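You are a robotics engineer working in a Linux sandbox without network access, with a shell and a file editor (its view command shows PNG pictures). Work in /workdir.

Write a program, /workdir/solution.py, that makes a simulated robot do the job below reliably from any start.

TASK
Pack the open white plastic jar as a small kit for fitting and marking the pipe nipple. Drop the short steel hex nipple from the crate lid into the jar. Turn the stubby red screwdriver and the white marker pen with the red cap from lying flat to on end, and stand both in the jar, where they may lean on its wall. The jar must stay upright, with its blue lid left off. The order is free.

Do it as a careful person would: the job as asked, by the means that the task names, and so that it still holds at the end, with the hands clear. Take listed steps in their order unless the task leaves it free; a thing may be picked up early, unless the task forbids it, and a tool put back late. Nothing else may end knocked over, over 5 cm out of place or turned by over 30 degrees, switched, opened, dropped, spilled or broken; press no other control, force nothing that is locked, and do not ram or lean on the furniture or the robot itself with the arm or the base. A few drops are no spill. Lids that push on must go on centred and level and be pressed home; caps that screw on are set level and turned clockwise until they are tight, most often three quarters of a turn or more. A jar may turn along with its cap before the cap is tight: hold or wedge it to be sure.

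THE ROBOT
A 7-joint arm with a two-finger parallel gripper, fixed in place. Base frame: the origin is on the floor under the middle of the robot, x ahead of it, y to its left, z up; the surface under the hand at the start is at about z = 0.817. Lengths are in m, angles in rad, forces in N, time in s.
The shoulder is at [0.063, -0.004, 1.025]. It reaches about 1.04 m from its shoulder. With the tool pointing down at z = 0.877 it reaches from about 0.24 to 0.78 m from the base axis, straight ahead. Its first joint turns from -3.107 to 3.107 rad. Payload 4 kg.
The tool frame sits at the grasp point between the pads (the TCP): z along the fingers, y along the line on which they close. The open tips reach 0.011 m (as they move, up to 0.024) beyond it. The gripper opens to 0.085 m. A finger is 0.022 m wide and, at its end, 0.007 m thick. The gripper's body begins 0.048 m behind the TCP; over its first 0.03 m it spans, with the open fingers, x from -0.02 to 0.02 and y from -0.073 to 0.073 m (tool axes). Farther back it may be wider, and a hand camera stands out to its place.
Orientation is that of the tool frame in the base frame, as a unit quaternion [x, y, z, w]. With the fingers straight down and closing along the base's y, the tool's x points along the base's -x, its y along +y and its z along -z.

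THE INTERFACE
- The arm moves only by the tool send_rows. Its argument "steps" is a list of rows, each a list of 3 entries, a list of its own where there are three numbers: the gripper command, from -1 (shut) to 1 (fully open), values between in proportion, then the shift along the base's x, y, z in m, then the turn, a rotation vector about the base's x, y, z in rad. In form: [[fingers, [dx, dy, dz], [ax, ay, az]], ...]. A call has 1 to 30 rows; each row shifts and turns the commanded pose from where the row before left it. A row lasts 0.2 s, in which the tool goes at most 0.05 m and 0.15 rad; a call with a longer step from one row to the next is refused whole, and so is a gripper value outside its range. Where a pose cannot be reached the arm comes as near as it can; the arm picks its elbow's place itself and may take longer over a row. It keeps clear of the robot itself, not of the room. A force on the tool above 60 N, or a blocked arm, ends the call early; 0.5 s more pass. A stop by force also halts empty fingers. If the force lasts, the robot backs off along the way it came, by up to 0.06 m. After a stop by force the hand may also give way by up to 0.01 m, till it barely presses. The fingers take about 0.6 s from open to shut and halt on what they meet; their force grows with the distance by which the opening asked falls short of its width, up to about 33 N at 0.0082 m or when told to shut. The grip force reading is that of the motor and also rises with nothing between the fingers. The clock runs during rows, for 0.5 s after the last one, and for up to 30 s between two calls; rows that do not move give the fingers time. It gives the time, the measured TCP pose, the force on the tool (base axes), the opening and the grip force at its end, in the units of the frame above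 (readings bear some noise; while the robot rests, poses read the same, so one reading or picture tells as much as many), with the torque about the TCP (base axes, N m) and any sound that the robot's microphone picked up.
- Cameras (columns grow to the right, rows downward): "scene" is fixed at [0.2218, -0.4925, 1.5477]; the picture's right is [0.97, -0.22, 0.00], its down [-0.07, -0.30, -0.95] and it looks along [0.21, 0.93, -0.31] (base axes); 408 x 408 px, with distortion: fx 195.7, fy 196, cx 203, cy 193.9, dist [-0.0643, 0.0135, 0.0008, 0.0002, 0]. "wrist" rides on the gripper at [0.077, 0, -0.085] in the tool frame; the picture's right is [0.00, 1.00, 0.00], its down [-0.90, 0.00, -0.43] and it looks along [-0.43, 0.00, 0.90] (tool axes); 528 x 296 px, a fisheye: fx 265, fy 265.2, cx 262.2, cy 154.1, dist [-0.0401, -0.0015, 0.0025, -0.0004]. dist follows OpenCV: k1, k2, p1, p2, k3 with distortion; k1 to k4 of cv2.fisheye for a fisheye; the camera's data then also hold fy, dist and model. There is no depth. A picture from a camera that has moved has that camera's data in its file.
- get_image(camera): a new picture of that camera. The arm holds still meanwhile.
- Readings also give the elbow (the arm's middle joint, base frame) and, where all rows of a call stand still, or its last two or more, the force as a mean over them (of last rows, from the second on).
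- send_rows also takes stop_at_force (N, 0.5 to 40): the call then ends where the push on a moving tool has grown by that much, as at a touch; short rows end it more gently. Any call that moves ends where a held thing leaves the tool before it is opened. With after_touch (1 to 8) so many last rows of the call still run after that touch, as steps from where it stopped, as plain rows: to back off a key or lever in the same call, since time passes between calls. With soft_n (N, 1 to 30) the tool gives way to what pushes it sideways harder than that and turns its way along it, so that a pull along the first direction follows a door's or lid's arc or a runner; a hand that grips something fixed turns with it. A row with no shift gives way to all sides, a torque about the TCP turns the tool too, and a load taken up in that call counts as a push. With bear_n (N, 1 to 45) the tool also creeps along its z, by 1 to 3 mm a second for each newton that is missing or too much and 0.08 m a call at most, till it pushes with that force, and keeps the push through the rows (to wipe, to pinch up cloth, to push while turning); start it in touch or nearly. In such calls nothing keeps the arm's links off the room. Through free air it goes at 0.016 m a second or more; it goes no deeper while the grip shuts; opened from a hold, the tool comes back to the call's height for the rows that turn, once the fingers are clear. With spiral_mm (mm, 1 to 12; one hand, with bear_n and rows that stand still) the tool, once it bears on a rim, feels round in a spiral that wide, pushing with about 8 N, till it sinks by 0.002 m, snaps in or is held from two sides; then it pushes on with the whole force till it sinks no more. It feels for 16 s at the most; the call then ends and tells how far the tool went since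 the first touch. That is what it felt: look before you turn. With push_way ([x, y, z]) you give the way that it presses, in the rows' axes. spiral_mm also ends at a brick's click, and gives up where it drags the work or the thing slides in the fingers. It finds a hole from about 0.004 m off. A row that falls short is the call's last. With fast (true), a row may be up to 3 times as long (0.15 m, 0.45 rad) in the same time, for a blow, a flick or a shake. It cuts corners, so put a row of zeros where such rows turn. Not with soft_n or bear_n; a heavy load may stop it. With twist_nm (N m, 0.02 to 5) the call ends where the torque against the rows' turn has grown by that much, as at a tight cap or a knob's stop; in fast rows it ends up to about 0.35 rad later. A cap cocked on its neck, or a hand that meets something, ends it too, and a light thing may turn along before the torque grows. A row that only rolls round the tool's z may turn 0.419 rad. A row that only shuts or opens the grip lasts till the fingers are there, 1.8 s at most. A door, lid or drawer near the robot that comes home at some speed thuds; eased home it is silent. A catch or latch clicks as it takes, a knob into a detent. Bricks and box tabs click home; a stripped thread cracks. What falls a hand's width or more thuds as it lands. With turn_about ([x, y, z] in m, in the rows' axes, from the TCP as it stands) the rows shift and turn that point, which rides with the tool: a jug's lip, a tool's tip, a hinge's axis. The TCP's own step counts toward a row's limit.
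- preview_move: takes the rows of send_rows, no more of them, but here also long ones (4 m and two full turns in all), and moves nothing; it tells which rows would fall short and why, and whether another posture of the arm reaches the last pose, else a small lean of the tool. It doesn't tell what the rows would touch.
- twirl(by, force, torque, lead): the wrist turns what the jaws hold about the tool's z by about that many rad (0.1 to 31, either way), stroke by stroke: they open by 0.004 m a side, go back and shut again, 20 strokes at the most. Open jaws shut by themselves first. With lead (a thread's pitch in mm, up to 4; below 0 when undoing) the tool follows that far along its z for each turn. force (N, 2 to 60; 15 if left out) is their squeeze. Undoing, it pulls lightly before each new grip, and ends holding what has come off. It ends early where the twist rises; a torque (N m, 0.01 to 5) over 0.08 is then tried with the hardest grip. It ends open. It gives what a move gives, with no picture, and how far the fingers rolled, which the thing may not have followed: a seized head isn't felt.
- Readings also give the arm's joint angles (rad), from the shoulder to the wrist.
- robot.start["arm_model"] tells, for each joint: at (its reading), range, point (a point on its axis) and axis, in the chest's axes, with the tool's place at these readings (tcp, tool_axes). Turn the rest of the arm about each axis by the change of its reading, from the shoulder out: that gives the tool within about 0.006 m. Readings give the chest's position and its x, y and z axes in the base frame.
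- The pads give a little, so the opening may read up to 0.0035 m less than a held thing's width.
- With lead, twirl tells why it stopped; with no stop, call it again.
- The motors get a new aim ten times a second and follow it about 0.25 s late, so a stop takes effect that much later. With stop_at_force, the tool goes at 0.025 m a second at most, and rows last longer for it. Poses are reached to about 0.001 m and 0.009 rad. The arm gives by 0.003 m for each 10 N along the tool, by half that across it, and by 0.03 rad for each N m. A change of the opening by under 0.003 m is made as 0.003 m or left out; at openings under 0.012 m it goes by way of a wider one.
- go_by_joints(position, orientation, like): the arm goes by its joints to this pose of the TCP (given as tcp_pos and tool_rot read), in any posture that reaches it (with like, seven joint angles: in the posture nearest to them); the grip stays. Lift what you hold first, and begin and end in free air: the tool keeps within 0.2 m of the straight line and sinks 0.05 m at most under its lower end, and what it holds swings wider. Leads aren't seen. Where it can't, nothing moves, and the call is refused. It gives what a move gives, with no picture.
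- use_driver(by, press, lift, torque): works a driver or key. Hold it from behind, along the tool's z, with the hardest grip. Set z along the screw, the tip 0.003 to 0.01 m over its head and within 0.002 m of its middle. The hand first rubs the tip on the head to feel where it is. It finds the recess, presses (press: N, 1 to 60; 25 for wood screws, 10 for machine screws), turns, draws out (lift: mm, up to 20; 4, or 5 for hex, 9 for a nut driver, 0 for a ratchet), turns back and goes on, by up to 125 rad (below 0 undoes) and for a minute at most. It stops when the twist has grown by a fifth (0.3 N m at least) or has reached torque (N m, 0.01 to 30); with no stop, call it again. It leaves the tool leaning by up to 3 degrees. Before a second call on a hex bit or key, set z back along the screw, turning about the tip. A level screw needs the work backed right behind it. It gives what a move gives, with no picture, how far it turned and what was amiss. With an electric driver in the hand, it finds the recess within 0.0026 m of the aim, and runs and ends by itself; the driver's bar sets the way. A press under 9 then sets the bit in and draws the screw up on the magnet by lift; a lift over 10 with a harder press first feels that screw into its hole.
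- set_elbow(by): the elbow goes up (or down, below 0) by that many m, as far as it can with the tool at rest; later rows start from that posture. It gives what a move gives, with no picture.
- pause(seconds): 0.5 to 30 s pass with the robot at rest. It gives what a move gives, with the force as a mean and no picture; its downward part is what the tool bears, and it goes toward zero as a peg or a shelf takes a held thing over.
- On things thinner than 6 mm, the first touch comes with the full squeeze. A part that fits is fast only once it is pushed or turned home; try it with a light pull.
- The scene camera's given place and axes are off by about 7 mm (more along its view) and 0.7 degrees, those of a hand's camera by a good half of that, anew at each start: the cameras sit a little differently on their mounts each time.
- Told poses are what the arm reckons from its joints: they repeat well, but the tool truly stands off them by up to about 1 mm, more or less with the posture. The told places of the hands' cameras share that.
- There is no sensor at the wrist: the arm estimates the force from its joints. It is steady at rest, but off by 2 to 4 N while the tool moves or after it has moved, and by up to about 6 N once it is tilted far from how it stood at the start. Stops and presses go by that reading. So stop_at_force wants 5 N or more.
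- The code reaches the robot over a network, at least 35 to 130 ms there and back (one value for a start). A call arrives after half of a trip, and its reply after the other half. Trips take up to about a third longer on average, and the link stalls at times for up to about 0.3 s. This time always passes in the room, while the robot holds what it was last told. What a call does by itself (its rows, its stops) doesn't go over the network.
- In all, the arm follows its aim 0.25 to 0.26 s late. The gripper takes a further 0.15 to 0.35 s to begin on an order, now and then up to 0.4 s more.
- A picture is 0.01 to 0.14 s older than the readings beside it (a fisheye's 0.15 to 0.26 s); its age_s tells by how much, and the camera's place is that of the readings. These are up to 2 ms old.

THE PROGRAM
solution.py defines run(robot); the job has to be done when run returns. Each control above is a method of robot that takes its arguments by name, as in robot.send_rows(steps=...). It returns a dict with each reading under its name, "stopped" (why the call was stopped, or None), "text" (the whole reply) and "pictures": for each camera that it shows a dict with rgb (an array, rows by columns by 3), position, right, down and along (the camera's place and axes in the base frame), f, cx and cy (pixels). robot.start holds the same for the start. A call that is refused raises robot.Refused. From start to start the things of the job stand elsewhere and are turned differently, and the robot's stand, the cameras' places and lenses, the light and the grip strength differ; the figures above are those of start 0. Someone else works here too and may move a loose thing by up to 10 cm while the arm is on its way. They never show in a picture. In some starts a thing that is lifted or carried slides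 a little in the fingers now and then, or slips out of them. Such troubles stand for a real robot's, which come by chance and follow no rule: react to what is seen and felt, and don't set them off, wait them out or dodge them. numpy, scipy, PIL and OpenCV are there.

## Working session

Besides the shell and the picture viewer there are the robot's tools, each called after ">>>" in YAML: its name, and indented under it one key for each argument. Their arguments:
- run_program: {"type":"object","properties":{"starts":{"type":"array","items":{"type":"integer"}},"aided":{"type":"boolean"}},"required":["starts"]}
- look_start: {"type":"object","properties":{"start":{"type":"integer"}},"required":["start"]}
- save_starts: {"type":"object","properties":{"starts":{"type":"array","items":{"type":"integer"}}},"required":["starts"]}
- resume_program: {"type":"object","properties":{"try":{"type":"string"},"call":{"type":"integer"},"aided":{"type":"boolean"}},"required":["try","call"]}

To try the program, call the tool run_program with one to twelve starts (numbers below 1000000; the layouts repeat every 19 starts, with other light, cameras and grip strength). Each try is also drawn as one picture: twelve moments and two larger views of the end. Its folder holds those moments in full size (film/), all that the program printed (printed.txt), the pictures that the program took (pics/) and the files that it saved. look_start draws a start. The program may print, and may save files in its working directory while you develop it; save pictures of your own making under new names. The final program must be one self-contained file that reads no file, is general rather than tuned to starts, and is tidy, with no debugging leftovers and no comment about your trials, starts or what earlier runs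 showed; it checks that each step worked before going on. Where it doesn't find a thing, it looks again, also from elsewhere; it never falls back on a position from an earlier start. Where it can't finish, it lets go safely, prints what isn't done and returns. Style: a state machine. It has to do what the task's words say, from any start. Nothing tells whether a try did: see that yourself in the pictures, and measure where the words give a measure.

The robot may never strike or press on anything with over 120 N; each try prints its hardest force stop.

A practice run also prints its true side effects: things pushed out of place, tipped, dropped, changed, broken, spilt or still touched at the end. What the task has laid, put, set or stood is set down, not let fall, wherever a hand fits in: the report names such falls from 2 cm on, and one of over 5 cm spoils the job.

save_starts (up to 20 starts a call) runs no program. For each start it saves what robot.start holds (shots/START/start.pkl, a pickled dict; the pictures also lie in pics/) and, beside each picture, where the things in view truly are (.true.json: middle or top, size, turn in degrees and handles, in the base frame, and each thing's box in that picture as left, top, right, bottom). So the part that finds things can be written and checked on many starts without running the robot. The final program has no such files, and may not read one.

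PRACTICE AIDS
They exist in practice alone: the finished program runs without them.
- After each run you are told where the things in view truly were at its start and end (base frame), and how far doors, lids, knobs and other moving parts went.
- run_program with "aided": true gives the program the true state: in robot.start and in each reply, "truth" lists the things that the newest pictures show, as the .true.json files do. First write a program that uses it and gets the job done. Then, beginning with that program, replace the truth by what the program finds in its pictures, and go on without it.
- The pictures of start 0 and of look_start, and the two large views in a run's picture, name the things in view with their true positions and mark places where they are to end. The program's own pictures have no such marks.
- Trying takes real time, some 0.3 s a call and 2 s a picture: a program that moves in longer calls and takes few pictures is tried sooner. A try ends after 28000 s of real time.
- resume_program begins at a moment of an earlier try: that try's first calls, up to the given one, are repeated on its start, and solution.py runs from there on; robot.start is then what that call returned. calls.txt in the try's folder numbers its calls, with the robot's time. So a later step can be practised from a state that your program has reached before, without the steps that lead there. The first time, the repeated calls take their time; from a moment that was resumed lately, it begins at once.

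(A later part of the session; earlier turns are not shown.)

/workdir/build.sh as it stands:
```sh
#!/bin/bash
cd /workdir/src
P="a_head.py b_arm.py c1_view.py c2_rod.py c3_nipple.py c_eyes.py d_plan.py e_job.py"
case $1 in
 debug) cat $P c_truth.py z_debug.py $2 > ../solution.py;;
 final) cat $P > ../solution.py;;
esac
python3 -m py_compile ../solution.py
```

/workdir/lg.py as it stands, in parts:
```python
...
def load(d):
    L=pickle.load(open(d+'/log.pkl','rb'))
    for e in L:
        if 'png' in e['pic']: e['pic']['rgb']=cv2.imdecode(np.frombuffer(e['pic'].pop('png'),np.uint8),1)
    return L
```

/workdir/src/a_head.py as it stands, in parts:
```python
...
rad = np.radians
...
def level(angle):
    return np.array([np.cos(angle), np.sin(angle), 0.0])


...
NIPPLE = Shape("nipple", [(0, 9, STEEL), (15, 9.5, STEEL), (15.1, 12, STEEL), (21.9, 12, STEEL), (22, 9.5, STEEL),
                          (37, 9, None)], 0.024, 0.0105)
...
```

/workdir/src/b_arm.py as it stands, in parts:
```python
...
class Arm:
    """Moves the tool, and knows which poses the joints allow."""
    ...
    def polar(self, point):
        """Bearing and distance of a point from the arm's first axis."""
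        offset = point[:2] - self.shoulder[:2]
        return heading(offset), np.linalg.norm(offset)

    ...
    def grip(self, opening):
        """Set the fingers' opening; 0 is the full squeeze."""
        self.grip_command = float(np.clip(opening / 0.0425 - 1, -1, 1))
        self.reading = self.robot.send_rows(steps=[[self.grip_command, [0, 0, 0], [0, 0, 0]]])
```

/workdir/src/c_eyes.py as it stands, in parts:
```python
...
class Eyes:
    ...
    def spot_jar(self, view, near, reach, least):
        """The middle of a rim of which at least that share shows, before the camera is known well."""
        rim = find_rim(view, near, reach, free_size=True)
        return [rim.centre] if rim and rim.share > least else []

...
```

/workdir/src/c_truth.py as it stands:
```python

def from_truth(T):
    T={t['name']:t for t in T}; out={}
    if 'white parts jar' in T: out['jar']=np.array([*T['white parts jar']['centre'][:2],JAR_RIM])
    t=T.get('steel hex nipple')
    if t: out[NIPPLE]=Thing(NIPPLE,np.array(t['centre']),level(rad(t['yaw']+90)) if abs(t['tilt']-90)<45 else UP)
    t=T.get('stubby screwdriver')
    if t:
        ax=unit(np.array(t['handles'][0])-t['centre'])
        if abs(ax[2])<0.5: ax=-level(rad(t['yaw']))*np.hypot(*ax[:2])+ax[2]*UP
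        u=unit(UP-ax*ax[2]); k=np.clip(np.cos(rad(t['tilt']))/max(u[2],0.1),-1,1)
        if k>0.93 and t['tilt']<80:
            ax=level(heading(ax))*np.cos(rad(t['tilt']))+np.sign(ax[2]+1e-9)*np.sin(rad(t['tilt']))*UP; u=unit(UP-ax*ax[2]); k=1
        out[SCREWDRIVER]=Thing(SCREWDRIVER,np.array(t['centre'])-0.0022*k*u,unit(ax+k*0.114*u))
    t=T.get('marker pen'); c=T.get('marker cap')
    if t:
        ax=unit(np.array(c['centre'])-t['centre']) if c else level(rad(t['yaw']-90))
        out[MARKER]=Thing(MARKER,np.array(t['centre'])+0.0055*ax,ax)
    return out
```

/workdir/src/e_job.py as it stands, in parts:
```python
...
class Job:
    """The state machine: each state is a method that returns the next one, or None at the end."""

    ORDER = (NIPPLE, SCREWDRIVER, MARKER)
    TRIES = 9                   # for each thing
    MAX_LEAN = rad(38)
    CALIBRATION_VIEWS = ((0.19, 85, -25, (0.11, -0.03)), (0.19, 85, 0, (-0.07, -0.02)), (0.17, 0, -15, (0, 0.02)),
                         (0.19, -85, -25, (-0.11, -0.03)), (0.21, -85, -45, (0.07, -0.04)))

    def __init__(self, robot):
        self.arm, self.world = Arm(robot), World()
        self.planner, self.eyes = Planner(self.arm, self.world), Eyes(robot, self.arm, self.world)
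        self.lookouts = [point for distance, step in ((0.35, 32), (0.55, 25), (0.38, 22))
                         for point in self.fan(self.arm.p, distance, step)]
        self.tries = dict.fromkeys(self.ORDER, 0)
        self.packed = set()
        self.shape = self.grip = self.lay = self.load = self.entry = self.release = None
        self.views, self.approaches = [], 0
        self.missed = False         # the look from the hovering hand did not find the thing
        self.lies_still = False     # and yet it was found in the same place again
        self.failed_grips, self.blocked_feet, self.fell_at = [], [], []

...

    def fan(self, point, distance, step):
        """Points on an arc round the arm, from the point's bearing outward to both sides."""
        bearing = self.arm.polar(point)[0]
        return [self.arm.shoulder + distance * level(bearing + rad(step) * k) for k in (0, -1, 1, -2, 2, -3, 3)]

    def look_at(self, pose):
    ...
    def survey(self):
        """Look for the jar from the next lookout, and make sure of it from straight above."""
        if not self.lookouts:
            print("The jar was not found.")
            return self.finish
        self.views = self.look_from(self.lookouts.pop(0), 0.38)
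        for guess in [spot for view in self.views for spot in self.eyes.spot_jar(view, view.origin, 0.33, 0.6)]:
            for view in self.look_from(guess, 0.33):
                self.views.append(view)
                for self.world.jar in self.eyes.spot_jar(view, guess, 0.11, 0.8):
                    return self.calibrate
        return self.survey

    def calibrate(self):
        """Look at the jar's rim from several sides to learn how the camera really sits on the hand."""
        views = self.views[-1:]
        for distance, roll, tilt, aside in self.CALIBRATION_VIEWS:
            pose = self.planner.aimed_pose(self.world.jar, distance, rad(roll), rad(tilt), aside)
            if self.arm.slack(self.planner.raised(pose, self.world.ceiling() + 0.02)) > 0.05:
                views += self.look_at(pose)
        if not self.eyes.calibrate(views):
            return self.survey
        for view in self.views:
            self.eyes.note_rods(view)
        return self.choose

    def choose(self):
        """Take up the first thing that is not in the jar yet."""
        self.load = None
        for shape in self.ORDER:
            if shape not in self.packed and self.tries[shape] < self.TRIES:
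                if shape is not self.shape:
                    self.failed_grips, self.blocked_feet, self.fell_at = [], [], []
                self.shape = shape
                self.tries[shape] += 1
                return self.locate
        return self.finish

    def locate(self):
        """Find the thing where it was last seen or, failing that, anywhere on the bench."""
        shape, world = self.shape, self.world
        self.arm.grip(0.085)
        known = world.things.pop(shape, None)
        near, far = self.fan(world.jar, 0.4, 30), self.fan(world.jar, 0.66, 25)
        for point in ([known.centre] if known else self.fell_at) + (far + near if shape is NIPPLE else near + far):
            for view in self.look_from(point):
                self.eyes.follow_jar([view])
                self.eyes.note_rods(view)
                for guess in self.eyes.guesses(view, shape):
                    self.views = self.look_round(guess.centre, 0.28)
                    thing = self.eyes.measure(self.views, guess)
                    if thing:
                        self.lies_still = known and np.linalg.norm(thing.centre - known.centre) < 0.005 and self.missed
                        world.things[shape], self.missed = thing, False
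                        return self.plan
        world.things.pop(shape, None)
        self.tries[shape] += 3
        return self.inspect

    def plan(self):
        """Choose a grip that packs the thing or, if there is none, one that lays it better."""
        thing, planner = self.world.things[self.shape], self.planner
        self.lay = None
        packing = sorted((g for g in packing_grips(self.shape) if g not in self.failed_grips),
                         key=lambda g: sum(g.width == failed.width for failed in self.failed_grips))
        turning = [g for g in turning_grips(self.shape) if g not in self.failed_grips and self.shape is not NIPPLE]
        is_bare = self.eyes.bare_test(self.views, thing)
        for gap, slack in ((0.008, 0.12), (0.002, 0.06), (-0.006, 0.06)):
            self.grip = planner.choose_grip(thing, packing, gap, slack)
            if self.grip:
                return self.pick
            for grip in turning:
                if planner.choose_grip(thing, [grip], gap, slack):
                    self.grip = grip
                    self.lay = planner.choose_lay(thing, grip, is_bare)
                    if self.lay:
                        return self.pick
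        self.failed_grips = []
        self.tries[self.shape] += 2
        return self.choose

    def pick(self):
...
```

```bash
cd /workdir && cp -r src src_bak3 && python3 - <<'E'
import re
p='src/e_job.py'; s=open(p).read()
def rep(a,b):
    global s
    assert s.count(a)==1,(s.count(a),a); s=s.replace(a,b)
rep('''    TRIES = 9                   # for each thing
''','''    TRIES, SEARCHES = 14, 3     # for each thing: attempts, and searches of the whole bench
''')
rep('''        self.lookouts = [point for distance, step in ((0.35, 32), (0.55, 25), (0.38, 22))
                         for point in self.fan(self.arm.p, distance, step)]
        self.tries = dict.fromkeys(self.ORDER, 0)
''','''        self.lookouts = [point for distance, step in ((0.25, 32), (0.45, 25), (0.33, 20))
                         for point in self.fan(self.arm.p, distance, step)]
        self.calibrations = 0
        self.tries, self.searches = dict.fromkeys(self.ORDER, 0), dict.fromkeys(self.ORDER, 0)
''')
rep('''    def fan(self, point, distance, step):
        """Points on an arc round the arm, from the point's bearing outward to both sides."""
        bearing = self.arm.polar(point)[0]
        return [self.arm.shoulder + distance * level(bearing + rad(step) * k) for k in (0, -1, 1, -2, 2, -3, 3)]
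''','''    def fan(self, point, distance, step, offset=0.0):
        """Points on an arc round the arm, from the point's bearing (plus `offset` steps) outward to both sides."""
        bearing = self.arm.polar(point)[0] + offset * rad(step)
        return [self.arm.shoulder + distance * level(bearing + rad(step) * k) for k in (0, -1, 1, -2, 2, -3, 3)]
''')
rep('''                for self.world.jar in self.eyes.spot_jar(view, guess, 0.11, 0.8):
                    return self.calibrate
''','''                spots = self.eyes.spot_jar(view, guess, 0.11, 0.8)
                if spots:
                    self.world.jar = spots[0]
                    return self.calibrate
''')
rep('''        if not self.eyes.calibrate(views):
            return self.survey
''','''        self.calibrations += 1
        if not self.eyes.calibrate(views):
            if self.calibrations < 3:
                self.lookouts[:0] = self.fan(self.world.jar, 0.25, 25)[:3]
            return self.survey
''')
rep('''            if shape not in self.packed and self.tries[shape] < self.TRIES:
''','''            if shape not in self.packed and self.tries[shape] < self.TRIES and self.searches[shape] < self.SEARCHES:
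''')
rep('''        """Find the thing where it was last seen or, failing that, anywhere on the bench."""
        shape, world = self.shape, self.world
        self.arm.grip(0.085)
        known = world.things.pop(shape, None)
        near, far = self.fan(world.jar, 0.4, 30), self.fan(world.jar, 0.66, 25)
        for point in ([known.centre] if known else self.fell_at) + (far + near if shape is NIPPLE else near + far):
''','''        """Find the thing where it was last seen or, failing that, anywhere on the bench; each search from new places."""
        shape, world, again = self.shape, self.world, self.searches[self.shape]
        self.arm.grip(0.085)
        known = world.things.pop(shape, None)
        arcs = ((0.22, 35), (0.4, 30), (0.64, 25))[::-1 if shape is NIPPLE else 1]
        points = [point for distance, step in arcs
                  for point in self.fan(world.jar, distance + 0.035 * again, step, again / self.SEARCHES)]
        for point in ([known.centre] if known else self.fell_at) + points:
''')
rep('''        self.tries[shape] += 3
        return self.inspect
''','''        self.searches[shape] += 1
        return self.inspect
''')
rep('''        self.tries[self.shape] += 2
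        return self.choose
''','''        self.tries[self.shape] += 3
        return self.choose
''')
open(p,'w').write(s)
E
./build.sh debug
```

```text
(no output)
```

>>> run_program:
  starts: [45,63,31,32,33,34,35,36,37,39]
  aided: true

```text
start 45: the program ran to its end; ended at 308 s after 187 calls; force stops 0; side effects: none; picture: runs/021_start45/film.png
truly, at the start (base frame, m): steel hex nipple middle [0.682, 0.231, 0.81], turned 88.0 degrees; white parts jar middle [0.291, 0.243, 0.861], turned -67.0 degrees; stubby screwdriver middle [0.279, -0.113, 0.833], turned -3.0 degrees; marker pen middle [0.411, 0.42, 0.826], turned -90.0 degrees
truly, at the end (base frame, m): steel hex nipple middle [0.282, 0.26, 0.831], turned 92.0 degrees; white parts jar middle [0.291, 0.245, 0.861], turned -68.0 degrees; stubby screwdriver middle [0.287, 0.252, 0.869], turned -63.0 degrees; marker pen middle [0.302, 0.231, 0.882], turned -171.0 degrees; marker cap middle [0.301, 0.231, 0.934], turned -171.0 degrees; 53 mm O-ring middle [0.566, 0.233, 0.804], turned -90.0 degrees; flat flange gasket middle [0.567, 0.235, 0.801], turned -90.0 degrees; 45 mm O-ring middle [0.574, 0.246, 0.808], turned -90.0 degrees; 9 x 16 x 3.5 mm stem seal middle [0.572, 0.241, 0.803], turned -90.0 degrees; o-ring bag middle [0.595, 0.235, 0.804]; 28 x 50 x 5 mm rod seal middle [0.578, 0.347, 0.804], turned -90.0 degrees; 14 mm O-ring middle [0.614, 0.22, 0.802], turned -90.0 degrees; grey rubber washer middle [0.584, 0.345, 0.801], turned -90.0 degrees; 28 x 50 x 7 mm rod seal middle [0.596, 0.343, 0.81], turned -90.0 degrees; 46 mm O-ring middle [0.599, 0.349, 0.815], turned -91.0 degrees; small o-ring bag middle [0.62, 0.235, 0.802]
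.5] 3} {mar err [-3.2, 1.3, 2.8] 2}
[186 308s cpu0.0] finish 
All three things are in the jar.



                                                                                                                                                                                                                                                                                                                                                                                                                                                                                                                                                                                                                                                                                                                                                                                                                                                                                                                                                                                                                                                                                                                                                                                                                                                                                                                                                                                                                                                                                                                                                                                                                                                                                                                                                                                                                                                                                                                                                                                                                                                                                                                                                                                                                                                                                                                                                                                              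                                                                                                  .

start 63: the program ran to its end; ended at 284 s after 172 calls; force stops 0; side effects: none; picture: runs/021_start63/film.png
truly, at the start (base frame, m): steel hex nipple middle [0.181, -0.632, 0.81], turned -2.0 degrees; white parts jar middle [0.282, -0.286, 0.861], turned -95.0 degrees; stubby screwdriver middle [0.089, -0.242, 0.833], turned 57.0 degrees; marker pen middle [0.37, -0.361, 0.826], turned 180.0 degrees; marker cap middle [0.369, -0.309, 0.825], turned 180.0 degrees
truly, at the end (base frame, m): steel hex nipple middle [0.305, -0.285, 0.831], turned 168.0 degrees; white parts jar middle [0.287, -0.287, 0.861], turned -96.0 degrees; stubby screwdriver middle [0.282, -0.296, 0.869], turned 53.0 degrees; marker pen middle [0.285, -0.268, 0.894], turned 161.0 degrees; marker cap middle [0.284, -0.267, 0.842], turned 161.0 degrees; 45 mm O-ring middle [0.196, -0.524, 0.808], turned 180.0 degrees; 53 mm O-ring middle [0.182, -0.516, 0.804], turned 180.0 degrees; flat flange gasket middle [0.185, -0.517, 0.801], turned 180.0 degrees; 9 x 16 x 3.5 mm stem seal middle [0.191, -0.522, 0.803], turned 180.0 degrees; 28 x 50 x 5 mm rod seal middle [0.296, -0.528, 0.804], turned -180.0 degrees; 46 mm O-ring middle [0.299, -0.549, 0.815], turned 179.0 degrees; grey rubber washer middle [0.294, -0.534, 0.801], turned 180.0 degrees; 43 x 59 x 6.5 mm piston seal middle [0.376, -0.516, 0.812], turned -180.0 degrees; 64 mm O-ring middle [0.377, -0.521, 0.817], turned -180.0 degrees; 28 x 50 x 7 mm rod seal middle [0.293, -0.546, 0.81], turned 180.0 degrees; rod seal bag middle [0.287, -0.546, 0.804]
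.3] 1} {mar err [-0.7, 0.1, 1.6] 2}
[172 284s cpu0.0] finish 
All three things are in the jar.



                                                                                                                                                                                                                                                                                                                                                                                                                                                                                                                                                                                                                                                                                                                                                                                                                                                                                                                                                                                                                                                                                                                                                                                                                                                                                                                                                                                                                                                                                                                                                                                                                                                                                                                                                                                                                                                                                                                                                                                                                                                                                                                                                                                                                                                                                                                                                                                              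                                                                                                  .

start 31: the program ran to its end; ended at 246 s after 152 calls; force stops 0; side effects: none; picture: runs/021_start31/film.png
truly, at the start (base frame, m): steel hex nipple middle [0.632, 0.231, 0.81], turned 88.0 degrees; white parts jar middle [0.32, 0.232, 0.861], turned 124.0 degrees; stubby screwdriver middle [0.416, 0.027, 0.833], turned -32.0 degrees; marker pen middle [0.361, 0.42, 0.826], turned -90.0 degrees; marker cap middle [0.309, 0.419, 0.825], turned -90.0 degrees; 53 mm O-ring middle [0.516, 0.233, 0.804], turned -90.0 degrees; 45 mm O-ring middle [0.524, 0.246, 0.808], turned -90.0 degrees; flat flange gasket middle [0.517, 0.235, 0.801], turned -90.0 degrees; 28 x 50 x 5 mm rod seal middle [0.528, 0.347, 0.804], turned -90.0 degrees; 43 x 59 x 6.5 mm piston seal middle [0.515, 0.426, 0.812], turned -90.0 degrees; 64 mm O-ring middle [0.521, 0.427, 0.817], turned -90.0 degrees; grey rubber washer middle [0.534, 0.345, 0.801], turned -90.0 degrees; 46 mm O-ring middle [0.549, 0.349, 0.815], turned -91.0 degrees; 28 x 50 x 7 mm rod seal middle [0.546, 0.343, 0.81], turned -90.0 degrees; o-ring bag middle [0.545, 0.235, 0.804]; rod seal bag middle [0.546, 0.337, 0.805]
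truly, at the end (base frame, m): steel hex nipple middle [0.324, 0.263, 0.831], turned -118.0 degrees; white parts jar middle [0.318, 0.24, 0.861], turned 125.0 degrees; stubby screwdriver middle [0.313, 0.246, 0.869], turned -54.0 degrees; marker pen middle [0.329, 0.225, 0.882], turned -170.0 degrees; marker cap middle [0.327, 0.225, 0.934], turned -170.0 degrees; 53 mm O-ring middle [0.516, 0.233, 0.804], turned -90.0 degrees; 45 mm O-ring middle [0.524, 0.246, 0.808], turned -90.0 degrees; flat flange gasket middle [0.517, 0.235, 0.801], turned -90.0 degrees; 9 x 16 x 3.5 mm stem seal middle [0.522, 0.241, 0.803], turned -90.0 degrees; o-ring bag middle [0.545, 0.235, 0.804]; 14 mm O-ring middle [0.564, 0.22, 0.802], turned -90.0 degrees; small o-ring bag middle [0.57, 0.235, 0.802]; 28 x 50 x 5 mm rod seal middle [0.528, 0.347, 0.804], turned -90.0 degrees; 28 x 50 x 7 mm rod seal middle [0.546, 0.343, 0.81], turned -90.0 degrees; 46 mm O-ring middle [0.549, 0.349, 0.815], turned -91.0 degrees; grey rubber washer middle [0.534, 0.345, 0.801], turned -90.0 degrees
.6] 3} {mar err [-1.0, 0.1, 3.0] 3}
[152 246s cpu0.0] finish 
All three things are in the jar.



                                                                                                                                                                                                                                                                                                                                                                                                                                                                                                                                                                                                                                                                                                                                                                                                                                                                                                                                                                                                                                                                                                                                                                                                                                                               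                                                                                                                                                                                                                                                                                                                                                                                                                                                                                                                                                                                                                                                                                                                                                                                                                                                                                                                                                                                                                                                                                                                                                                                                                                 .

start 32: the program ran to its end; ended at 321 s after 217 calls; force stops 0; side effects: none; picture: runs/021_start32/film.png
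truly, at the start (base frame, m): steel hex nipple middle [0.632, 0.181, 0.81], turned 88.0 degrees; white parts jar middle [0.293, 0.247, 0.861], turned -1.0 degrees; stubby screwdriver middle [0.405, 0.205, 0.833], turned -160.0 degrees; marker pen middle [0.361, 0.37, 0.826], turned -90.0 degrees; marker cap middle [0.309, 0.369, 0.825], turned -90.0 degrees; 45 mm O-ring middle [0.524, 0.196, 0.808], turned -90.0 degrees; 53 mm O-ring middle [0.516, 0.183, 0.804], turned -90.0 degrees; flat flange gasket middle [0.517, 0.185, 0.801], turned -90.0 degrees; 28 x 50 x 5 mm rod seal middle [0.528, 0.297, 0.804], turned -90.0 degrees; 46 mm O-ring middle [0.549, 0.299, 0.815], turned -91.0 degrees; 28 x 50 x 7 mm rod seal middle [0.546, 0.293, 0.81], turned -90.0 degrees; grey rubber washer middle [0.534, 0.295, 0.801], turned -90.0 degrees; o-ring bag middle [0.545, 0.185, 0.804]; rod seal bag middle [0.546, 0.287, 0.805]; 64 mm O-ring middle [0.521, 0.377, 0.817], turned -90.0 degrees; 43 x 59 x 6.5 mm piston seal middle [0.515, 0.376, 0.812], turned -90.0 degrees
truly, at the end (base frame, m): steel hex nipple middle [0.279, 0.224, 0.831], turned -133.0 degrees; white parts jar middle [0.291, 0.243, 0.861], turned 0.0 degrees; stubby screwdriver middle [0.298, 0.237, 0.869], turned 134.0 degrees; marker pen middle [0.281, 0.252, 0.882], turned -162.0 degrees; marker cap middle [0.28, 0.251, 0.934], turned -162.0 degrees; 53 mm O-ring middle [0.516, 0.183, 0.804], turned -90.0 degrees; 45 mm O-ring middle [0.524, 0.196, 0.808], turned -90.0 degrees; flat flange gasket middle [0.517, 0.185, 0.801], turned -90.0 degrees; 9 x 16 x 3.5 mm stem seal middle [0.522, 0.191, 0.803], turned -90.0 degrees; 28 x 50 x 5 mm rod seal middle [0.528, 0.297, 0.804], turned -90.0 degrees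; o-ring bag middle [0.545, 0.185, 0.804]; 46 mm O-ring middle [0.549, 0.299, 0.815], turned -91.0 degrees; grey rubber washer middle [0.534, 0.295, 0.801], turned -90.0 degrees; 28 x 50 x 7 mm rod seal middle [0.546, 0.293, 0.81], turned -90.0 degrees; rod seal bag middle [0.546, 0.287, 0.804]; 43 x 59 x 6.5 mm piston seal middle [0.515, 0.376, 0.812], turned -90.0 degrees
.6] 2} {mar err [-0.9, 2.0, 2.2] 2}
[208 321s cpu0.0] finish 
All three things are in the jar.



                                                                                                                                                                                                                                                                                                                                                                                                                                                                                                                                                                                                                                                                                                                                                                                                                                                                                                                                                                                                                                                                                                                                                                                                                                                                                                                                                                                                                                                                                                                                                                                                                                                                                                                                                                                                                                                                                                                                                                                                     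                                                                                                                                                                                                                                                                                                                                                                                                                                                                                           .

start 33: the program ran to its end; ended at 244 s after 153 calls; force stops 0; side effects: none; picture: runs/021_start33/film.png
truly, at the start (base frame, m): steel hex nipple middle [0.682, 0.281, 0.81], turned 88.0 degrees; white parts jar middle [0.274, 0.346, 0.861], turned -151.0 degrees; stubby screwdriver middle [0.472, 0.323, 0.833], turned -70.0 degrees; marker pen middle [0.411, 0.47, 0.826], turned -90.0 degrees; 53 mm O-ring middle [0.566, 0.283, 0.804], turned -90.0 degrees; flat flange gasket middle [0.567, 0.285, 0.801], turned -90.0 degrees; 45 mm O-ring middle [0.574, 0.296, 0.808], turned -90.0 degrees; o-ring bag middle [0.595, 0.285, 0.804]; small o-ring bag middle [0.62, 0.285, 0.802]; adjustable spanner middle [0.59, 0.01, 0.808], turned -65.0 degrees; marker cap middle [0.359, 0.469, 0.825], turned -90.0 degrees; 28 x 50 x 5 mm rod seal middle [0.578, 0.397, 0.804], turned -90.0 degrees; 28 x 50 x 7 mm rod seal middle [0.596, 0.393, 0.81], turned -90.0 degrees; 46 mm O-ring middle [0.599, 0.399, 0.815], turned -91.0 degrees; grey rubber washer middle [0.584, 0.395, 0.801], turned -90.0 degrees; rod seal bag middle [0.596, 0.387, 0.805]
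truly, at the end (base frame, m): white parts jar middle [0.269, 0.351, 0.861], turned -151.0 degrees; stubby screwdriver middle [0.263, 0.358, 0.869], turned -55.0 degrees; marker pen middle [0.277, 0.341, 0.894], turned -86.0 degrees; 53 mm O-ring middle [0.566, 0.283, 0.804], turned -90.0 degrees; 45 mm O-ring middle [0.574, 0.296, 0.808], turned -90.0 degrees; flat flange gasket middle [0.567, 0.285, 0.801], turned -90.0 degrees; 9 x 16 x 3.5 mm stem seal middle [0.572, 0.291, 0.803], turned -90.0 degrees; 28 x 50 x 5 mm rod seal middle [0.578, 0.397, 0.804], turned -90.0 degrees; grey rubber washer middle [0.584, 0.395, 0.801], turned -90.0 degrees; o-ring bag middle [0.595, 0.285, 0.804]; 46 mm O-ring middle [0.599, 0.399, 0.815], turned -91.0 degrees; 28 x 50 x 7 mm rod seal middle [0.596, 0.393, 0.81], turned -90.0 degrees; 43 x 59 x 6.5 mm piston seal middle [0.565, 0.476, 0.812], turned -90.0 degrees; 64 mm O-ring middle [0.571, 0.477, 0.817], turned -90.0 degrees; rod seal bag middle [0.596, 0.387, 0.804]; grey rubber diaphragm middle [0.567, 0.476, 0.801], turned -90.0 degrees
1.5] 2} {mar err [2.4, 0.0, 2.4] 1}
[153 244s cpu0.0] finish 
All three things are in the jar.



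                                                                                                                                                                                                                                                                                                                                                                                                                                                                                                                                                                                                                                                                                                                                                                                                                                                                                                                                                                                                                                                                                                                                                                                                                                                                                                                                                                                                                                                                                                                                                                                                                                                                                                                                                                                                                                                                                                                                                                                                                                                                                                                                                                                                                                                                                                                                                                                                                                                                                                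.

start 34: the program ran to its end; ended at 240 s after 154 calls; force stops 0; side effects: none; picture: runs/021_start34/film.png
truly, at the start (base frame, m): steel hex nipple middle [0.682, 0.232, 0.81], turned 88.0 degrees; white parts jar middle [0.3, 0.303, 0.861], turned 49.0 degrees; stubby screwdriver middle [0.466, -0.009, 0.833], turned 59.0 degrees; marker pen middle [0.411, 0.42, 0.826], turned -90.0 degrees; adjustable spanner middle [0.59, -0.04, 0.808], turned -65.0 degrees; steel parts dish middle [0.73, -0.17, 0.821], turned -90.0 degrees; rag middle [0.618, -0.343, 0.813], its own corners [[0.635, -0.334, 0.801], [0.704, -0.404, 0.801], [0.573, -0.454, 0.822], [0.535, -0.306, 0.801]], 49% lying open; pressure switch middle [0.77, -0.05, 0.83], turned -90.0 degrees
truly, at the end (base frame, m): steel hex nipple middle [0.304, 0.328, 0.831], turned -92.0 degrees; white parts jar middle [0.302, 0.304, 0.861], turned 49.0 degrees; stubby screwdriver middle [0.308, 0.298, 0.869], turned 133.0 degrees; marker pen middle [0.281, 0.306, 0.894], turned -84.0 degrees; marker cap middle [0.281, 0.304, 0.842], turned -84.0 degrees; 53 mm O-ring middle [0.566, 0.233, 0.804], turned -90.0 degrees; 45 mm O-ring middle [0.574, 0.246, 0.808], turned -90.0 degrees; flat flange gasket middle [0.566, 0.235, 0.801], turned -90.0 degrees; 9 x 16 x 3.5 mm stem seal middle [0.572, 0.241, 0.803], turned -90.0 degrees; 28 x 50 x 5 mm rod seal middle [0.578, 0.347, 0.804], turned -90.0 degrees; grey rubber washer middle [0.584, 0.345, 0.801], turned -90.0 degrees; o-ring bag middle [0.595, 0.235, 0.804]; 46 mm O-ring middle [0.599, 0.349, 0.815], turned -91.0 degrees; 28 x 50 x 7 mm rod seal middle [0.596, 0.344, 0.81], turned -90.0 degrees; 43 x 59 x 6.5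 mm piston seal middle [0.565, 0.426, 0.812], turned -90.0 degrees; 64 mm O-ring middle [0.571, 0.428, 0.817], turned -90.0 degrees
.7] 1} {mar err [2.5, -0.3, 1.0] 2}
[154 240s cpu0.0] finish 
All three things are in the jar.



                                                                                                                                                                                                                                                                                                                                                                                                                                                                                                                                                                                                                                                                                                                                                                                                                                                                                                                                                                                                                                                                                                                                                                                                                                                                                                                                                                                                                                                                                                                                                                                                                                                                                                                                                                                                                                                                                                                                                                                                                                                                                                                                                                                                                                                          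                                                                                                                                                                                                                                      .

start 35: the program ran to its end; ended at 215 s after 137 calls; force stops 0; side effects: none; picture: runs/021_start35/film.png
truly, at the start (base frame, m): steel hex nipple middle [0.732, 0.231, 0.81], turned 88.0 degrees; white parts jar middle [0.376, 0.162, 0.861], turned -15.0 degrees; stubby screwdriver middle [0.464, -0.035, 0.833], turned -88.0 degrees; marker pen middle [0.461, 0.42, 0.826], turned -90.0 degrees; 53 mm O-ring middle [0.616, 0.233, 0.804], turned -90.0 degrees; flat flange gasket middle [0.617, 0.235, 0.801], turned -90.0 degrees; 45 mm O-ring middle [0.624, 0.246, 0.808], turned -90.0 degrees; adjustable spanner middle [0.64, -0.04, 0.808], turned -65.0 degrees; o-ring bag middle [0.645, 0.235, 0.804]
truly, at the end (base frame, m): steel hex nipple middle [0.341, 0.157, 0.839], turned -29.0 degrees; white parts jar middle [0.363, 0.162, 0.861], turned -13.0 degrees; stubby screwdriver middle [0.36, 0.171, 0.869], turned -72.0 degrees; marker pen middle [0.368, 0.146, 0.882], turned 173.0 degrees; marker cap middle [0.367, 0.146, 0.934], turned 173.0 degrees; 53 mm O-ring middle [0.616, 0.233, 0.804], turned -90.0 degrees; flat flange gasket middle [0.617, 0.235, 0.801], turned -90.0 degrees; 45 mm O-ring middle [0.624, 0.246, 0.808], turned -90.0 degrees; 9 x 16 x 3.5 mm stem seal middle [0.622, 0.241, 0.803], turned -90.0 degrees; o-ring bag middle [0.645, 0.235, 0.804]; small o-ring bag middle [0.67, 0.235, 0.802]; adjustable spanner middle [0.64, -0.04, 0.808], turned -65.0 degrees; 14 mm O-ring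 middle [0.677, 0.227, 0.803], turned -90.0 degrees; 28 x 50 x 5 mm rod seal middle [0.628, 0.347, 0.804], turned -90.0 degrees
.6] 1} {mar err [-1.5, 0.7, 3.1] 1}
[137 215s cpu0.0] finish 
All three things are in the jar.



                                                                                                                                                                                                                                                                                                                                                                                                                                                                                                                                                                                                                                                                                                                                                                                                                                                                                                                                                                                                                                                                                                                                                                                                                                                                                                                                                                                                                                                                                                                                                                                                                                                                                                                                                                                                                                                                                                                                                                                                                                                                                                                                                                                                                                                              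                                                                                                                                                                                                                                  .

start 36: the program ran to its end; ended at 357 s after 219 calls; force stops 0; side effects: none; picture: runs/021_start36/film.png
truly, at the start (base frame, m): steel hex nipple middle [0.682, 0.181, 0.81], turned 88.0 degrees; white parts jar middle [0.276, 0.166, 0.861], turned -92.0 degrees; stubby screwdriver middle [0.376, -0.124, 0.833], turned -151.0 degrees; marker pen middle [0.411, 0.37, 0.826], turned -90.0 degrees; marker cap middle [0.359, 0.369, 0.825], turned -90.0 degrees; 45 mm O-ring middle [0.574, 0.196, 0.808], turned -90.0 degrees; 53 mm O-ring middle [0.566, 0.183, 0.804], turned -90.0 degrees; flat flange gasket middle [0.567, 0.185, 0.801], turned -90.0 degrees; 28 x 50 x 5 mm rod seal middle [0.578, 0.297, 0.804], turned -90.0 degrees; 46 mm O-ring middle [0.599, 0.299, 0.815], turned -91.0 degrees; 28 x 50 x 7 mm rod seal middle [0.596, 0.293, 0.81], turned -90.0 degrees; 64 mm O-ring middle [0.571, 0.377, 0.817], turned -90.0 degrees; 43 x 59 x 6.5 mm piston seal middle [0.565, 0.376, 0.812], turned -90.0 degrees; grey rubber washer middle [0.584, 0.295, 0.801], turned -90.0 degrees; rod seal bag middle [0.596, 0.287, 0.805]; o-ring bag middle [0.595, 0.185, 0.804]
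truly, at the end (base frame, m): steel hex nipple middle [0.286, 0.191, 0.831], turned -112.0 degrees; white parts jar middle [0.276, 0.168, 0.861], turned -92.0 degrees; stubby screwdriver middle [0.263, 0.177, 0.867], turned -16.0 degrees; marker pen middle [0.288, 0.156, 0.882], turned -166.0 degrees; marker cap middle [0.287, 0.156, 0.934], turned -166.0 degrees; 53 mm O-ring middle [0.566, 0.183, 0.804], turned -90.0 degrees; flat flange gasket middle [0.567, 0.185, 0.801], turned -90.0 degrees; 45 mm O-ring middle [0.574, 0.196, 0.808], turned -90.0 degrees; 9 x 16 x 3.5 mm stem seal middle [0.572, 0.191, 0.803], turned -90.0 degrees; o-ring bag middle [0.595, 0.185, 0.804]; 14 mm O-ring middle [0.614, 0.17, 0.802], turned -90.0 degrees; 14 mm O-ring middle [0.614, 0.185, 0.802], turned -90.0 degrees; 28 x 50 x 5 mm rod seal middle [0.578, 0.297, 0.804], turned -90.0 degrees; small o-ring bag middle [0.62, 0.185, 0.802]; grey rubber washer middle [0.584, 0.295, 0.801], turned -90.0 degrees; 28 x 50 x 7 mm rod seal middle [0.596, 0.293, 0.81], turned -90.0 degrees
3] 7} {mar err [-2.4, -0.1, 2.9] 2}
[219 357s cpu0.0] finish 
All three things are in the jar.



                                                                                                                                                                                                                                                                                                                                                                                                                                                                                                                                                                                                                                                                                                                                                                                                                                                                                                                                                                                                                                                                                                                                                                                                                                                              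                                                                                                                                                                                                                                                                                                                                                                                                                                                                                                                                                                                                                                                                                                                                                                                                                                                                                                                                                                                                                                                                                                                                                                                                                                  .

start 37: the program ran to its end; ended at 288 s after 170 calls; force stops 0; side effects: none; picture: runs/021_start37/film.png
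truly, at the start (base frame, m): steel hex nipple middle [0.682, 0.231, 0.81], turned 88.0 degrees; white parts jar middle [0.275, 0.266, 0.861], turned 106.0 degrees; stubby screwdriver middle [0.36, -0.027, 0.833], turned 144.0 degrees; marker pen middle [0.411, 0.42, 0.826], turned -90.0 degrees; adjustable spanner middle [0.59, -0.04, 0.808], turned -65.0 degrees
truly, at the end (base frame, m): steel hex nipple middle [0.301, 0.206, 0.831], turned 86.0 degrees; white parts jar middle [0.298, 0.193, 0.861], turned 108.0 degrees; stubby screwdriver middle [0.304, 0.186, 0.869], turned 131.0 degrees; marker pen middle [0.278, 0.185, 0.882], turned -168.0 degrees; marker cap middle [0.277, 0.184, 0.934], turned -168.0 degrees; 53 mm O-ring middle [0.566, 0.233, 0.804], turned -90.0 degrees; flat flange gasket middle [0.567, 0.235, 0.801], turned -90.0 degrees; 45 mm O-ring middle [0.574, 0.246, 0.808], turned -90.0 degrees; 9 x 16 x 3.5 mm stem seal middle [0.572, 0.241, 0.803], turned -90.0 degrees; o-ring bag middle [0.595, 0.235, 0.804]; 14 mm O-ring middle [0.614, 0.22, 0.802], turned -90.0 degrees; 14 mm O-ring middle [0.614, 0.235, 0.802], turned -90.0 degrees; small o-ring bag middle [0.62, 0.235, 0.802]; 28 x 50 x 5 mm rod seal middle [0.578, 0.347, 0.804], turned -90.0 degrees; grey rubber washer middle [0.584, 0.345, 0.801], turned -90.0 degrees; 28 x 50 x 7 mm rod seal middle [0.596, 0.343, 0.81], turned -90.0 degrees
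.5] 1} {mar err [-1.3, 0.9, 2.1] 2}
[170 288s cpu0.0] finish 
All three things are in the jar.



                                                                                                                                                                                                                                                                                                                                                                                                                                                                                                                                                                                                                                                                                                                                                                                                                                                                                                                                                                                                                                                                                                                                                                                                                                                                                                                                                                                                                                                                                                                                                                                                                                                                                                                                                                                                                                                                                                                                                                                                                                                                                                                                                                                                                                                                                                                                                                                              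                                                                                                  .

start 39: the program ran to its end; ended at 217 s after 139 calls; force stops 0; side effects: none; picture: runs/021_start39/film.png
truly, at the start (base frame, m): steel hex nipple middle [0.732, 0.281, 0.81], turned 88.0 degrees; white parts jar middle [0.348, 0.34, 0.861], turned 111.0 degrees; stubby screwdriver middle [0.46, 0.072, 0.833], turned -55.0 degrees; marker pen middle [0.461, 0.47, 0.826], turned -90.0 degrees
truly, at the end (base frame, m): steel hex nipple middle [0.319, 0.329, 0.831], turned 118.0 degrees; white parts jar middle [0.337, 0.338, 0.861], turned 112.0 degrees; stubby screwdriver middle [0.332, 0.341, 0.868], turned -23.0 degrees; marker pen middle [0.356, 0.341, 0.882], turned -170.0 degrees; marker cap middle [0.355, 0.341, 0.934], turned -170.0 degrees; 53 mm O-ring middle [0.616, 0.283, 0.804], turned -90.0 degrees; 45 mm O-ring middle [0.624, 0.296, 0.808], turned -90.0 degrees; flat flange gasket middle [0.617, 0.285, 0.801], turned -90.0 degrees; 9 x 16 x 3.5 mm stem seal middle [0.622, 0.291, 0.803], turned -90.0 degrees; 28 x 50 x 5 mm rod seal middle [0.628, 0.397, 0.804], turned -90.0 degrees; o-ring bag middle [0.645, 0.285, 0.804]; grey rubber washer middle [0.634, 0.394, 0.801], turned -90.0 degrees; 28 x 50 x 7 mm rod seal middle [0.646, 0.393, 0.81], turned -90.0 degrees; 46 mm O-ring middle [0.649, 0.399, 0.815], turned -91.0 degrees; rod seal bag middle [0.646, 0.387, 0.805]; 43 x 59 x 6.5 mm piston seal middle [0.615, 0.476, 0.812], turned -90.0 degrees
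.9] 5} {mar err [-1.3, 0.7, 2.7] 2}
[139 217s cpu0.0] finish 
All three things are in the jar.



                                                                                                                                                                                                                                                                                                                                                                                                                                                                                                                                                                                                                                                                                                                                                                                                                                                                                                                                                                                                                                                                                                                                                                                                                                                                                                                                                                                                                                                                                                                                                                                                                                                                                                                                                                                                                                                                                                                                                                                                                                                                                                                                                                                                                                                                                                                                                                                              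                                                                                                  .
```

```bash
cd /workdir && cat > brief.py <<'E'
import sys,re
A=dict(begin='',survey='S',calibrate='C',locate='l',plan='',pick='p',lost='!LOST!',turn='t',set_down='d',carry='c',seek_jar='!SEEK!',put_back='!BACK!',drop='D',stand='U',inspect='i ',finish='.')
for d in sys.argv[1:]:
    seq='';odd=[];last=''
    for l in open(d+'/printed.txt'):
        m=re.match(r'\[(\d+) (\d+)s cpu([\d.]+)\] (\w+)(.*)',l)
        if m:
            seq+=A.get(m[4],m[4])
            if m[4]=='inspect': last=m[5]
            for n,e,a in re.findall(r'\{(\w+) err \[(.*?)\] (\d+)\}',m[5]):
                e=[float(x) for x in e.split(',')]
                if max(map(abs,e))>6 or int(a)>9 and n!='nip': odd.append('%s %s %s %s %s'%(m[1],m[4],n,e,a))
        elif 'call' in l and 'by joints' not in l and 'as much as was' not in l and 'stop_at_force' not in l: odd.append(l.strip()[:110])
        elif l.strip() not in('','.') and 'call' not in l and 'All three' not in l and 'slipped' not in l: odd.append(l.strip()[:150])
    print(d[5:].ljust(14),seq,' pitches',re.findall(r'(scr|mar) c=.*?pitch=(-?\d+)',last))
    for o in odd[:8]: print('        ',o)
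E
python3 brief.py runs/021*
```

```text
021_start31    SClpcDi lptdlpcUi lpcUi .  pitches [('scr', '76'), ('mar', '89')]
021_start32    SClpcDi lplptdlpc!BACK!dlpcUi lpcUi .  pitches [('scr', '77'), ('mar', '89')]
         call 120 send_rows |  | SHORT [0.3302, 0.2471, 1.035] 0.0353 [0.2, -0.9, 0.2] [3.056, -0.574, 1.613, 1.73, 0.7
         call 122 send_rows |  | SHORT [0.3285, 0.2461, 1.0645] 0.0353 [0.2, -1.8, -0.4] [3.058, -0.515, 1.627, 1.66, 0
         call 124 send_rows |  | SHORT [0.3284, 0.2464, 1.0665] 0.0353 [0.9, -1.7, -0.7] [3.058, -0.511, 1.625, 1.653, 
021_start33    SClpcDi lpcUi lptdlpcUi .  pitches [('scr', '76'), ('mar', '-89')]
021_start34    SSSClpcDi lpcUi lptdlpcUi .  pitches [('scr', '76'), ('mar', '-89')]
021_start35    SClpcDi lpcUi lpcUi .  pitches [('scr', '76'), ('mar', '89')]
021_start36    SClpcDi lpc!LOST!i lptdlpc!LOST!i lpcUi lpcUi .  pitches [('scr', '76'), ('mar', '89')]
         call 75 send_rows | stopped in row 6: the held thing left the tool; the commanded pose is  |  [0.4142, -0.06, 
         call 130 send_rows | stopped in row 8: the held thing left the tool; the commanded pose is  |  [0.4423, -0.008
021_start37    SCSClpcDi lptdlpcUi lpcUi .  pitches [('scr', '76'), ('mar', '89')]
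021_start39    SSClpcDi lpcUi lpcUi .  pitches [('scr', '76'), ('mar', '89')]
021_start45    SClpcDi lpt!LOST!i lptdlpcUi lpcUi .  pitches [('scr', '76'), ('mar', '89')]
         call 74 send_rows | stopped in row 3: the held thing left the tool; the commanded pose is  |  [0.2611, -0.1126
021_start63    SClpcDi lplpcUi lptdlpcUi .  pitches [('scr', '75'), ('mar', '-90')]
```

```bash
cd /workdir && cut -c1-260 runs/021_start32/printed.txt | sed -n 8,45p; sed -n 112,128p runs/021_start32/calls.txt
```

```text
[32 58s cpu4.3] locate nip c=[0.6333, 0.1849, 0.8105] hd=0 pitch=0 jar [0.2931 0.2487] {nip err [1.3, 3.9, 0.5] 2}
[32 58s cpu0.0] plan [0.0, 0.0, 0.0, 0.034] lay None
[41 74s cpu0.3] pick w 0.0238 load nip c=[-0.0, -0.0, 0.015] hd=180 pitch=-0 at nip c=[0.6333, 0.1849, 0.8105] hd=0 pitch=0 {nip err [1.3, 3.9, 0.5] 2}
[45 80s cpu0.3] carry w 0.0238 load nip c=[-0.0, -0.0, 0.015] hd=180 pitch=-0
[50 86s cpu0.1] drop nip c=[0.2874, 0.2498, 0.8778] hd=-14 pitch=0 off [-0.0059  0.0011] tilt 0 yaw 346 entry 0 0
    call 54 by joints
[60 101s cpu0.9] inspect jar [0.29   0.2453] nip c=[0.278, 0.2263, 0.8315] hd=142 pitch=0 {nip err [-0.0, 2.3, 0.5] 5}
[69 110s cpu1.2] locate scr c=[0.4046, 0.207, 0.8305] hd=19 pitch=6 jar [0.29   0.2453] {scr err [-0.4, 2.0, -0.3] 1}
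[69 110s cpu0.1] plan [0.02, 180.0, 0.0, 0.053] lay scr c=[0.3914, 0.1812, 0.8305] hd=-84 pitch=6
[74 115s cpu0.4] pick  at scr c=[0.4046, 0.207, 0.8305] hd=19 pitch=6
[83 125s cpu1.1] locate scr c=[0.3713, 0.156, 0.8305] hd=17 pitch=6 jar [0.29   0.2453] {scr err [-0.7, 2.0, -0.3] 0}
[83 125s cpu0.1] plan [0.02, 180.0, 0.0, 0.053] lay scr c=[0.3882, 0.1816, 0.8305] hd=-84 pitch=6
[92 136s cpu0.5] pick w 0.0356 load scr c=[-0.0195, -0.0, 0.0118] hd=0 pitch=-7 at scr c=[0.3718, 0.1559, 0.8305] hd=17 pitch=6 {scr err [-0.2, 1.9, -0.3] 0}
[93 141s cpu0.0] turn 
    call 94 send_rows | stopped in row 2: the force on the tool changed by as much as was aske |  [0.3908, 0.1611, 0.8421] 0.0356 [-1.6, -1.2, 0.6] 
    call 95 send_rows | stopped in row 1: the force on the tool changed by as much as was aske |  [0.3909, 0.1612, 0.8419] 0.0356 [-0.2, -1.9, 1.2] 
[97 146s cpu0.0] set_down 
[106 158s cpu0.8] locate scr c=[0.388, 0.1845, 0.8305] hd=-83 pitch=6 jar [0.2903 0.2455] {scr err [-0.0, 2.5, -0.3] 1}
[106 158s cpu0.0] plan [0.028, 0.0, -52.0, 0.056] lay None
[115 171s cpu0.2] pick w 0.0356 load scr c=[0.0146, 0.0, 0.0364] hd=-179 pitch=-58 at scr c=[0.3884, 0.1848, 0.8305] hd=-82 pitch=6 {scr err [0.4, 2.8, -0.3] 0}
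    call 120 send_rows |  | SHORT [0.3302, 0.2471, 1.035] 0.0353 [0.2, -0.9, 0.2] [3.056, -0.574, 1.613, 1.73, 0.724, 1.599, 0.635]
    call 122 send_rows |  | SHORT [0.3285, 0.2461, 1.0645] 0.0353 [0.2, -1.8, -0.4] [3.058, -0.515, 1.627, 1.66, 0.681, 1.653, 0.698]
    call 124 send_rows |  | SHORT [0.3284, 0.2464, 1.0665] 0.0353 [0.9, -1.7, -0.7] [3.058, -0.511, 1.625, 1.653, 0.679, 1.658, 0.703]
[125 183s cpu0.7] carry w 0.0347 load scr c=[0.015, 0.0006, 0.035] hd=-179 pitch=-58
[127 188s cpu0.0] put_back 
    call 128 send_rows | stopped in row 2: the force on the tool changed by as much as was aske |  [0.393, 0.1481, 0.8417] 0.0337 [-0.3, 0.5, 1.1] 
    call 129 send_rows | stopped in row 1: the force on the tool changed by as much as was aske |  [0.3934, 0.1478, 0.8415] 0.0337 [1.5, 0.5, 1.0] 
[131 194s cpu0.0] set_down 
    call 134 by joints
    call 138 by joints
[144 217s cpu1.2] locate scr c=[0.3849, 0.1851, 0.8305] hd=-84 pitch=6 jar [0.2899 0.2459] {scr err [-0.1, 2.1, -0.3] 1}
[144 217s cpu0.1] plan [0.028, 0.0, -47.0, 0.056] lay None
[153 231s cpu0.2] pick w 0.0356 load scr c=[0.0165, 0.0, 0.0357] hd=-180 pitch=-53 at scr c=[0.3855, 0.1858, 0.8305] hd=-83 pitch=6 {scr err [0.5, 2.8, -0.3] 0}
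[157 237s cpu1.0] carry w 0.0356 load scr c=[0.0166, 0.0008, 0.0341] hd=-180 pitch=-52
    call 160 send_rows | stopped in row 3: the force on the tool changed by as much as was aske |  [0.29, 0.2442, 0.9058] 0.0356 [0.3, -2.5, 0.9] 
[163 248s cpu0.0] stand scr c=[0.2937, 0.241, 0.8682] hd=-53 pitch=85 off [ 0.0027 -0.0038] tilt 33 yaw 310 entry 33 0
[171 258s cpu2.4] inspect jar [0.2907 0.2448] nip c=[0.2787, 0.2258, 0.8315] hd=142 pitch=0 | scr c=[0.2992, 0.2363, 0.8689] hd=-44 pitch=76 {nip err [-0.3, 1.8, 0.5] 5} {scr err [-0.0, 0.7, 0.7] 2}
[180 269s cpu0.7] locate mar c=[0.3544, 0.3709, 0.826] hd=-180 pitch=0 jar [0.2907 0.2448] {mar err [-1.1, 1.0, 0.1] 1}
112 166.0 s send_rows
113 167.9 s send_rows
114 169.6 s send_rows
115 170.7 s send_rows
116 172.6 s send_rows
117 175.6 s send_rows
118 175.6 s get_image
119 176.8 s send_rows
120 178.4 s send_rows
121 179.3 s send_rows
122 180.4 s send_rows
123 181.3 s send_rows
124 182.4 s send_rows
125 183.3 s send_rows
126 184.3 s send_rows
127 188.1 s send_rows
128 190.3 s send_rows
```

```bash
cd /workdir && cat > src/x_reach.py <<'E'

def _resume(job):
    arm=job.arm; robot=arm.robot.r
    def show(t,r): print(t,r['joint angles'],r['elbow'],r['tcp_pos'],r['grip_width'],r['stopped'],r['text'][-200:].replace('\n',' '))
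    show('start',robot.start)
    for k in range(2): show('elbow',robot.set_elbow(by=0.2))
    return None
E
cat >> src/x_reach.py <<'E'
_S=pickle.load(open('/workdir/shots/13/start.pkl','rb'))
_A=Arm.__init__
def _init(self,robot):
    st=dict(_S); st.update({k:v for k,v in robot.start.items() if k!='pictures'}); robot.start=st; _A(self,robot)
Arm.__init__=_init
E
./build.sh debug x_reach.py
```

```text
(no output)
```

>>> resume_program:
  try: "021_start32"
  call: 120
  aided: true

```text
start 32: the program ran to its end; ended at 180 s after 2 calls; force stops 0; side effects: stubby screwdriver is still touched; picture: runs/022_start32/film.png
truly, at the start (base frame, m): steel hex nipple middle [0.632, 0.181, 0.81], turned 88.0 degrees; white parts jar middle [0.293, 0.247, 0.861], turned -1.0 degrees; stubby screwdriver middle [0.405, 0.205, 0.833], turned -160.0 degrees; marker pen middle [0.361, 0.37, 0.826], turned -90.0 degrees; marker cap middle [0.309, 0.369, 0.825], turned -90.0 degrees; 45 mm O-ring middle [0.524, 0.196, 0.808], turned -90.0 degrees; 53 mm O-ring middle [0.516, 0.183, 0.804], turned -90.0 degrees; flat flange gasket middle [0.517, 0.185, 0.801], turned -90.0 degrees; 28 x 50 x 5 mm rod seal middle [0.528, 0.297, 0.804], turned -90.0 degrees; 46 mm O-ring middle [0.549, 0.299, 0.815], turned -91.0 degrees; 28 x 50 x 7 mm rod seal middle [0.546, 0.293, 0.81], turned -90.0 degrees; grey rubber washer middle [0.534, 0.295, 0.801], turned -90.0 degrees; o-ring bag middle [0.545, 0.185, 0.804]; rod seal bag middle [0.546, 0.287, 0.805]; 64 mm O-ring middle [0.521, 0.377, 0.817], turned -90.0 degrees; 43 x 59 x 6.5 mm piston seal middle [0.515, 0.376, 0.812], turned -90.0 degrees
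truly, at the end (base frame, m): steel hex nipple middle [0.278, 0.224, 0.831], turned -133.0 degrees; white parts jar middle [0.29, 0.244, 0.861], turned 0.0 degrees; stubby screwdriver middle [0.326, 0.254, 0.999], turned 125.0 degrees; marker pen middle [0.361, 0.37, 0.826], turned -90.0 degrees; marker cap middle [0.309, 0.369, 0.825], turned -90.0 degrees; 45 mm O-ring middle [0.524, 0.196, 0.808], turned -90.0 degrees; 53 mm O-ring middle [0.516, 0.183, 0.804], turned -90.0 degrees; flat flange gasket middle [0.517, 0.185, 0.801], turned -90.0 degrees; 9 x 16 x 3.5 mm stem seal middle [0.522, 0.191, 0.803], turned -90.0 degrees; 28 x 50 x 5 mm rod seal middle [0.528, 0.297, 0.804], turned -90.0 degrees; grey rubber washer middle [0.534, 0.295, 0.801], turned -90.0 degrees; 46 mm O-ring middle [0.549, 0.299, 0.815], turned -91.0 degrees; 28 x 50 x 7 mm rod seal middle [0.546, 0.293, 0.81], turned -90.0 degrees; 43 x 59 x 6.5 mm piston seal middle [0.515, 0.376, 0.812], turned -90.0 degrees; 64 mm O-ring middle [0.521, 0.377, 0.817], turned -90.0 degrees; rod seal bag middle [0.546, 0.287, 0.804]
: [[1.0, 0.0, 0.0], [0.0, 1.0, 0.0], [0.0, 0.0, 1.0]]
Not packed: nipple, screwdriver, marker.



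                                                                                                                                                                                                                                                                                                                                                                                                                                                                                                                                                                                                                                                                                                                                                                                                                                                                                                                                                                                                                                                                                                                                                                                                                                                                                                                                                                                                                                                                                                                                                                                                                                                                                                                                                                                                                                                                                                                                                                                                                                                                                                                                                                                                                                                                                                                                                                                                                                                                                                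.
```

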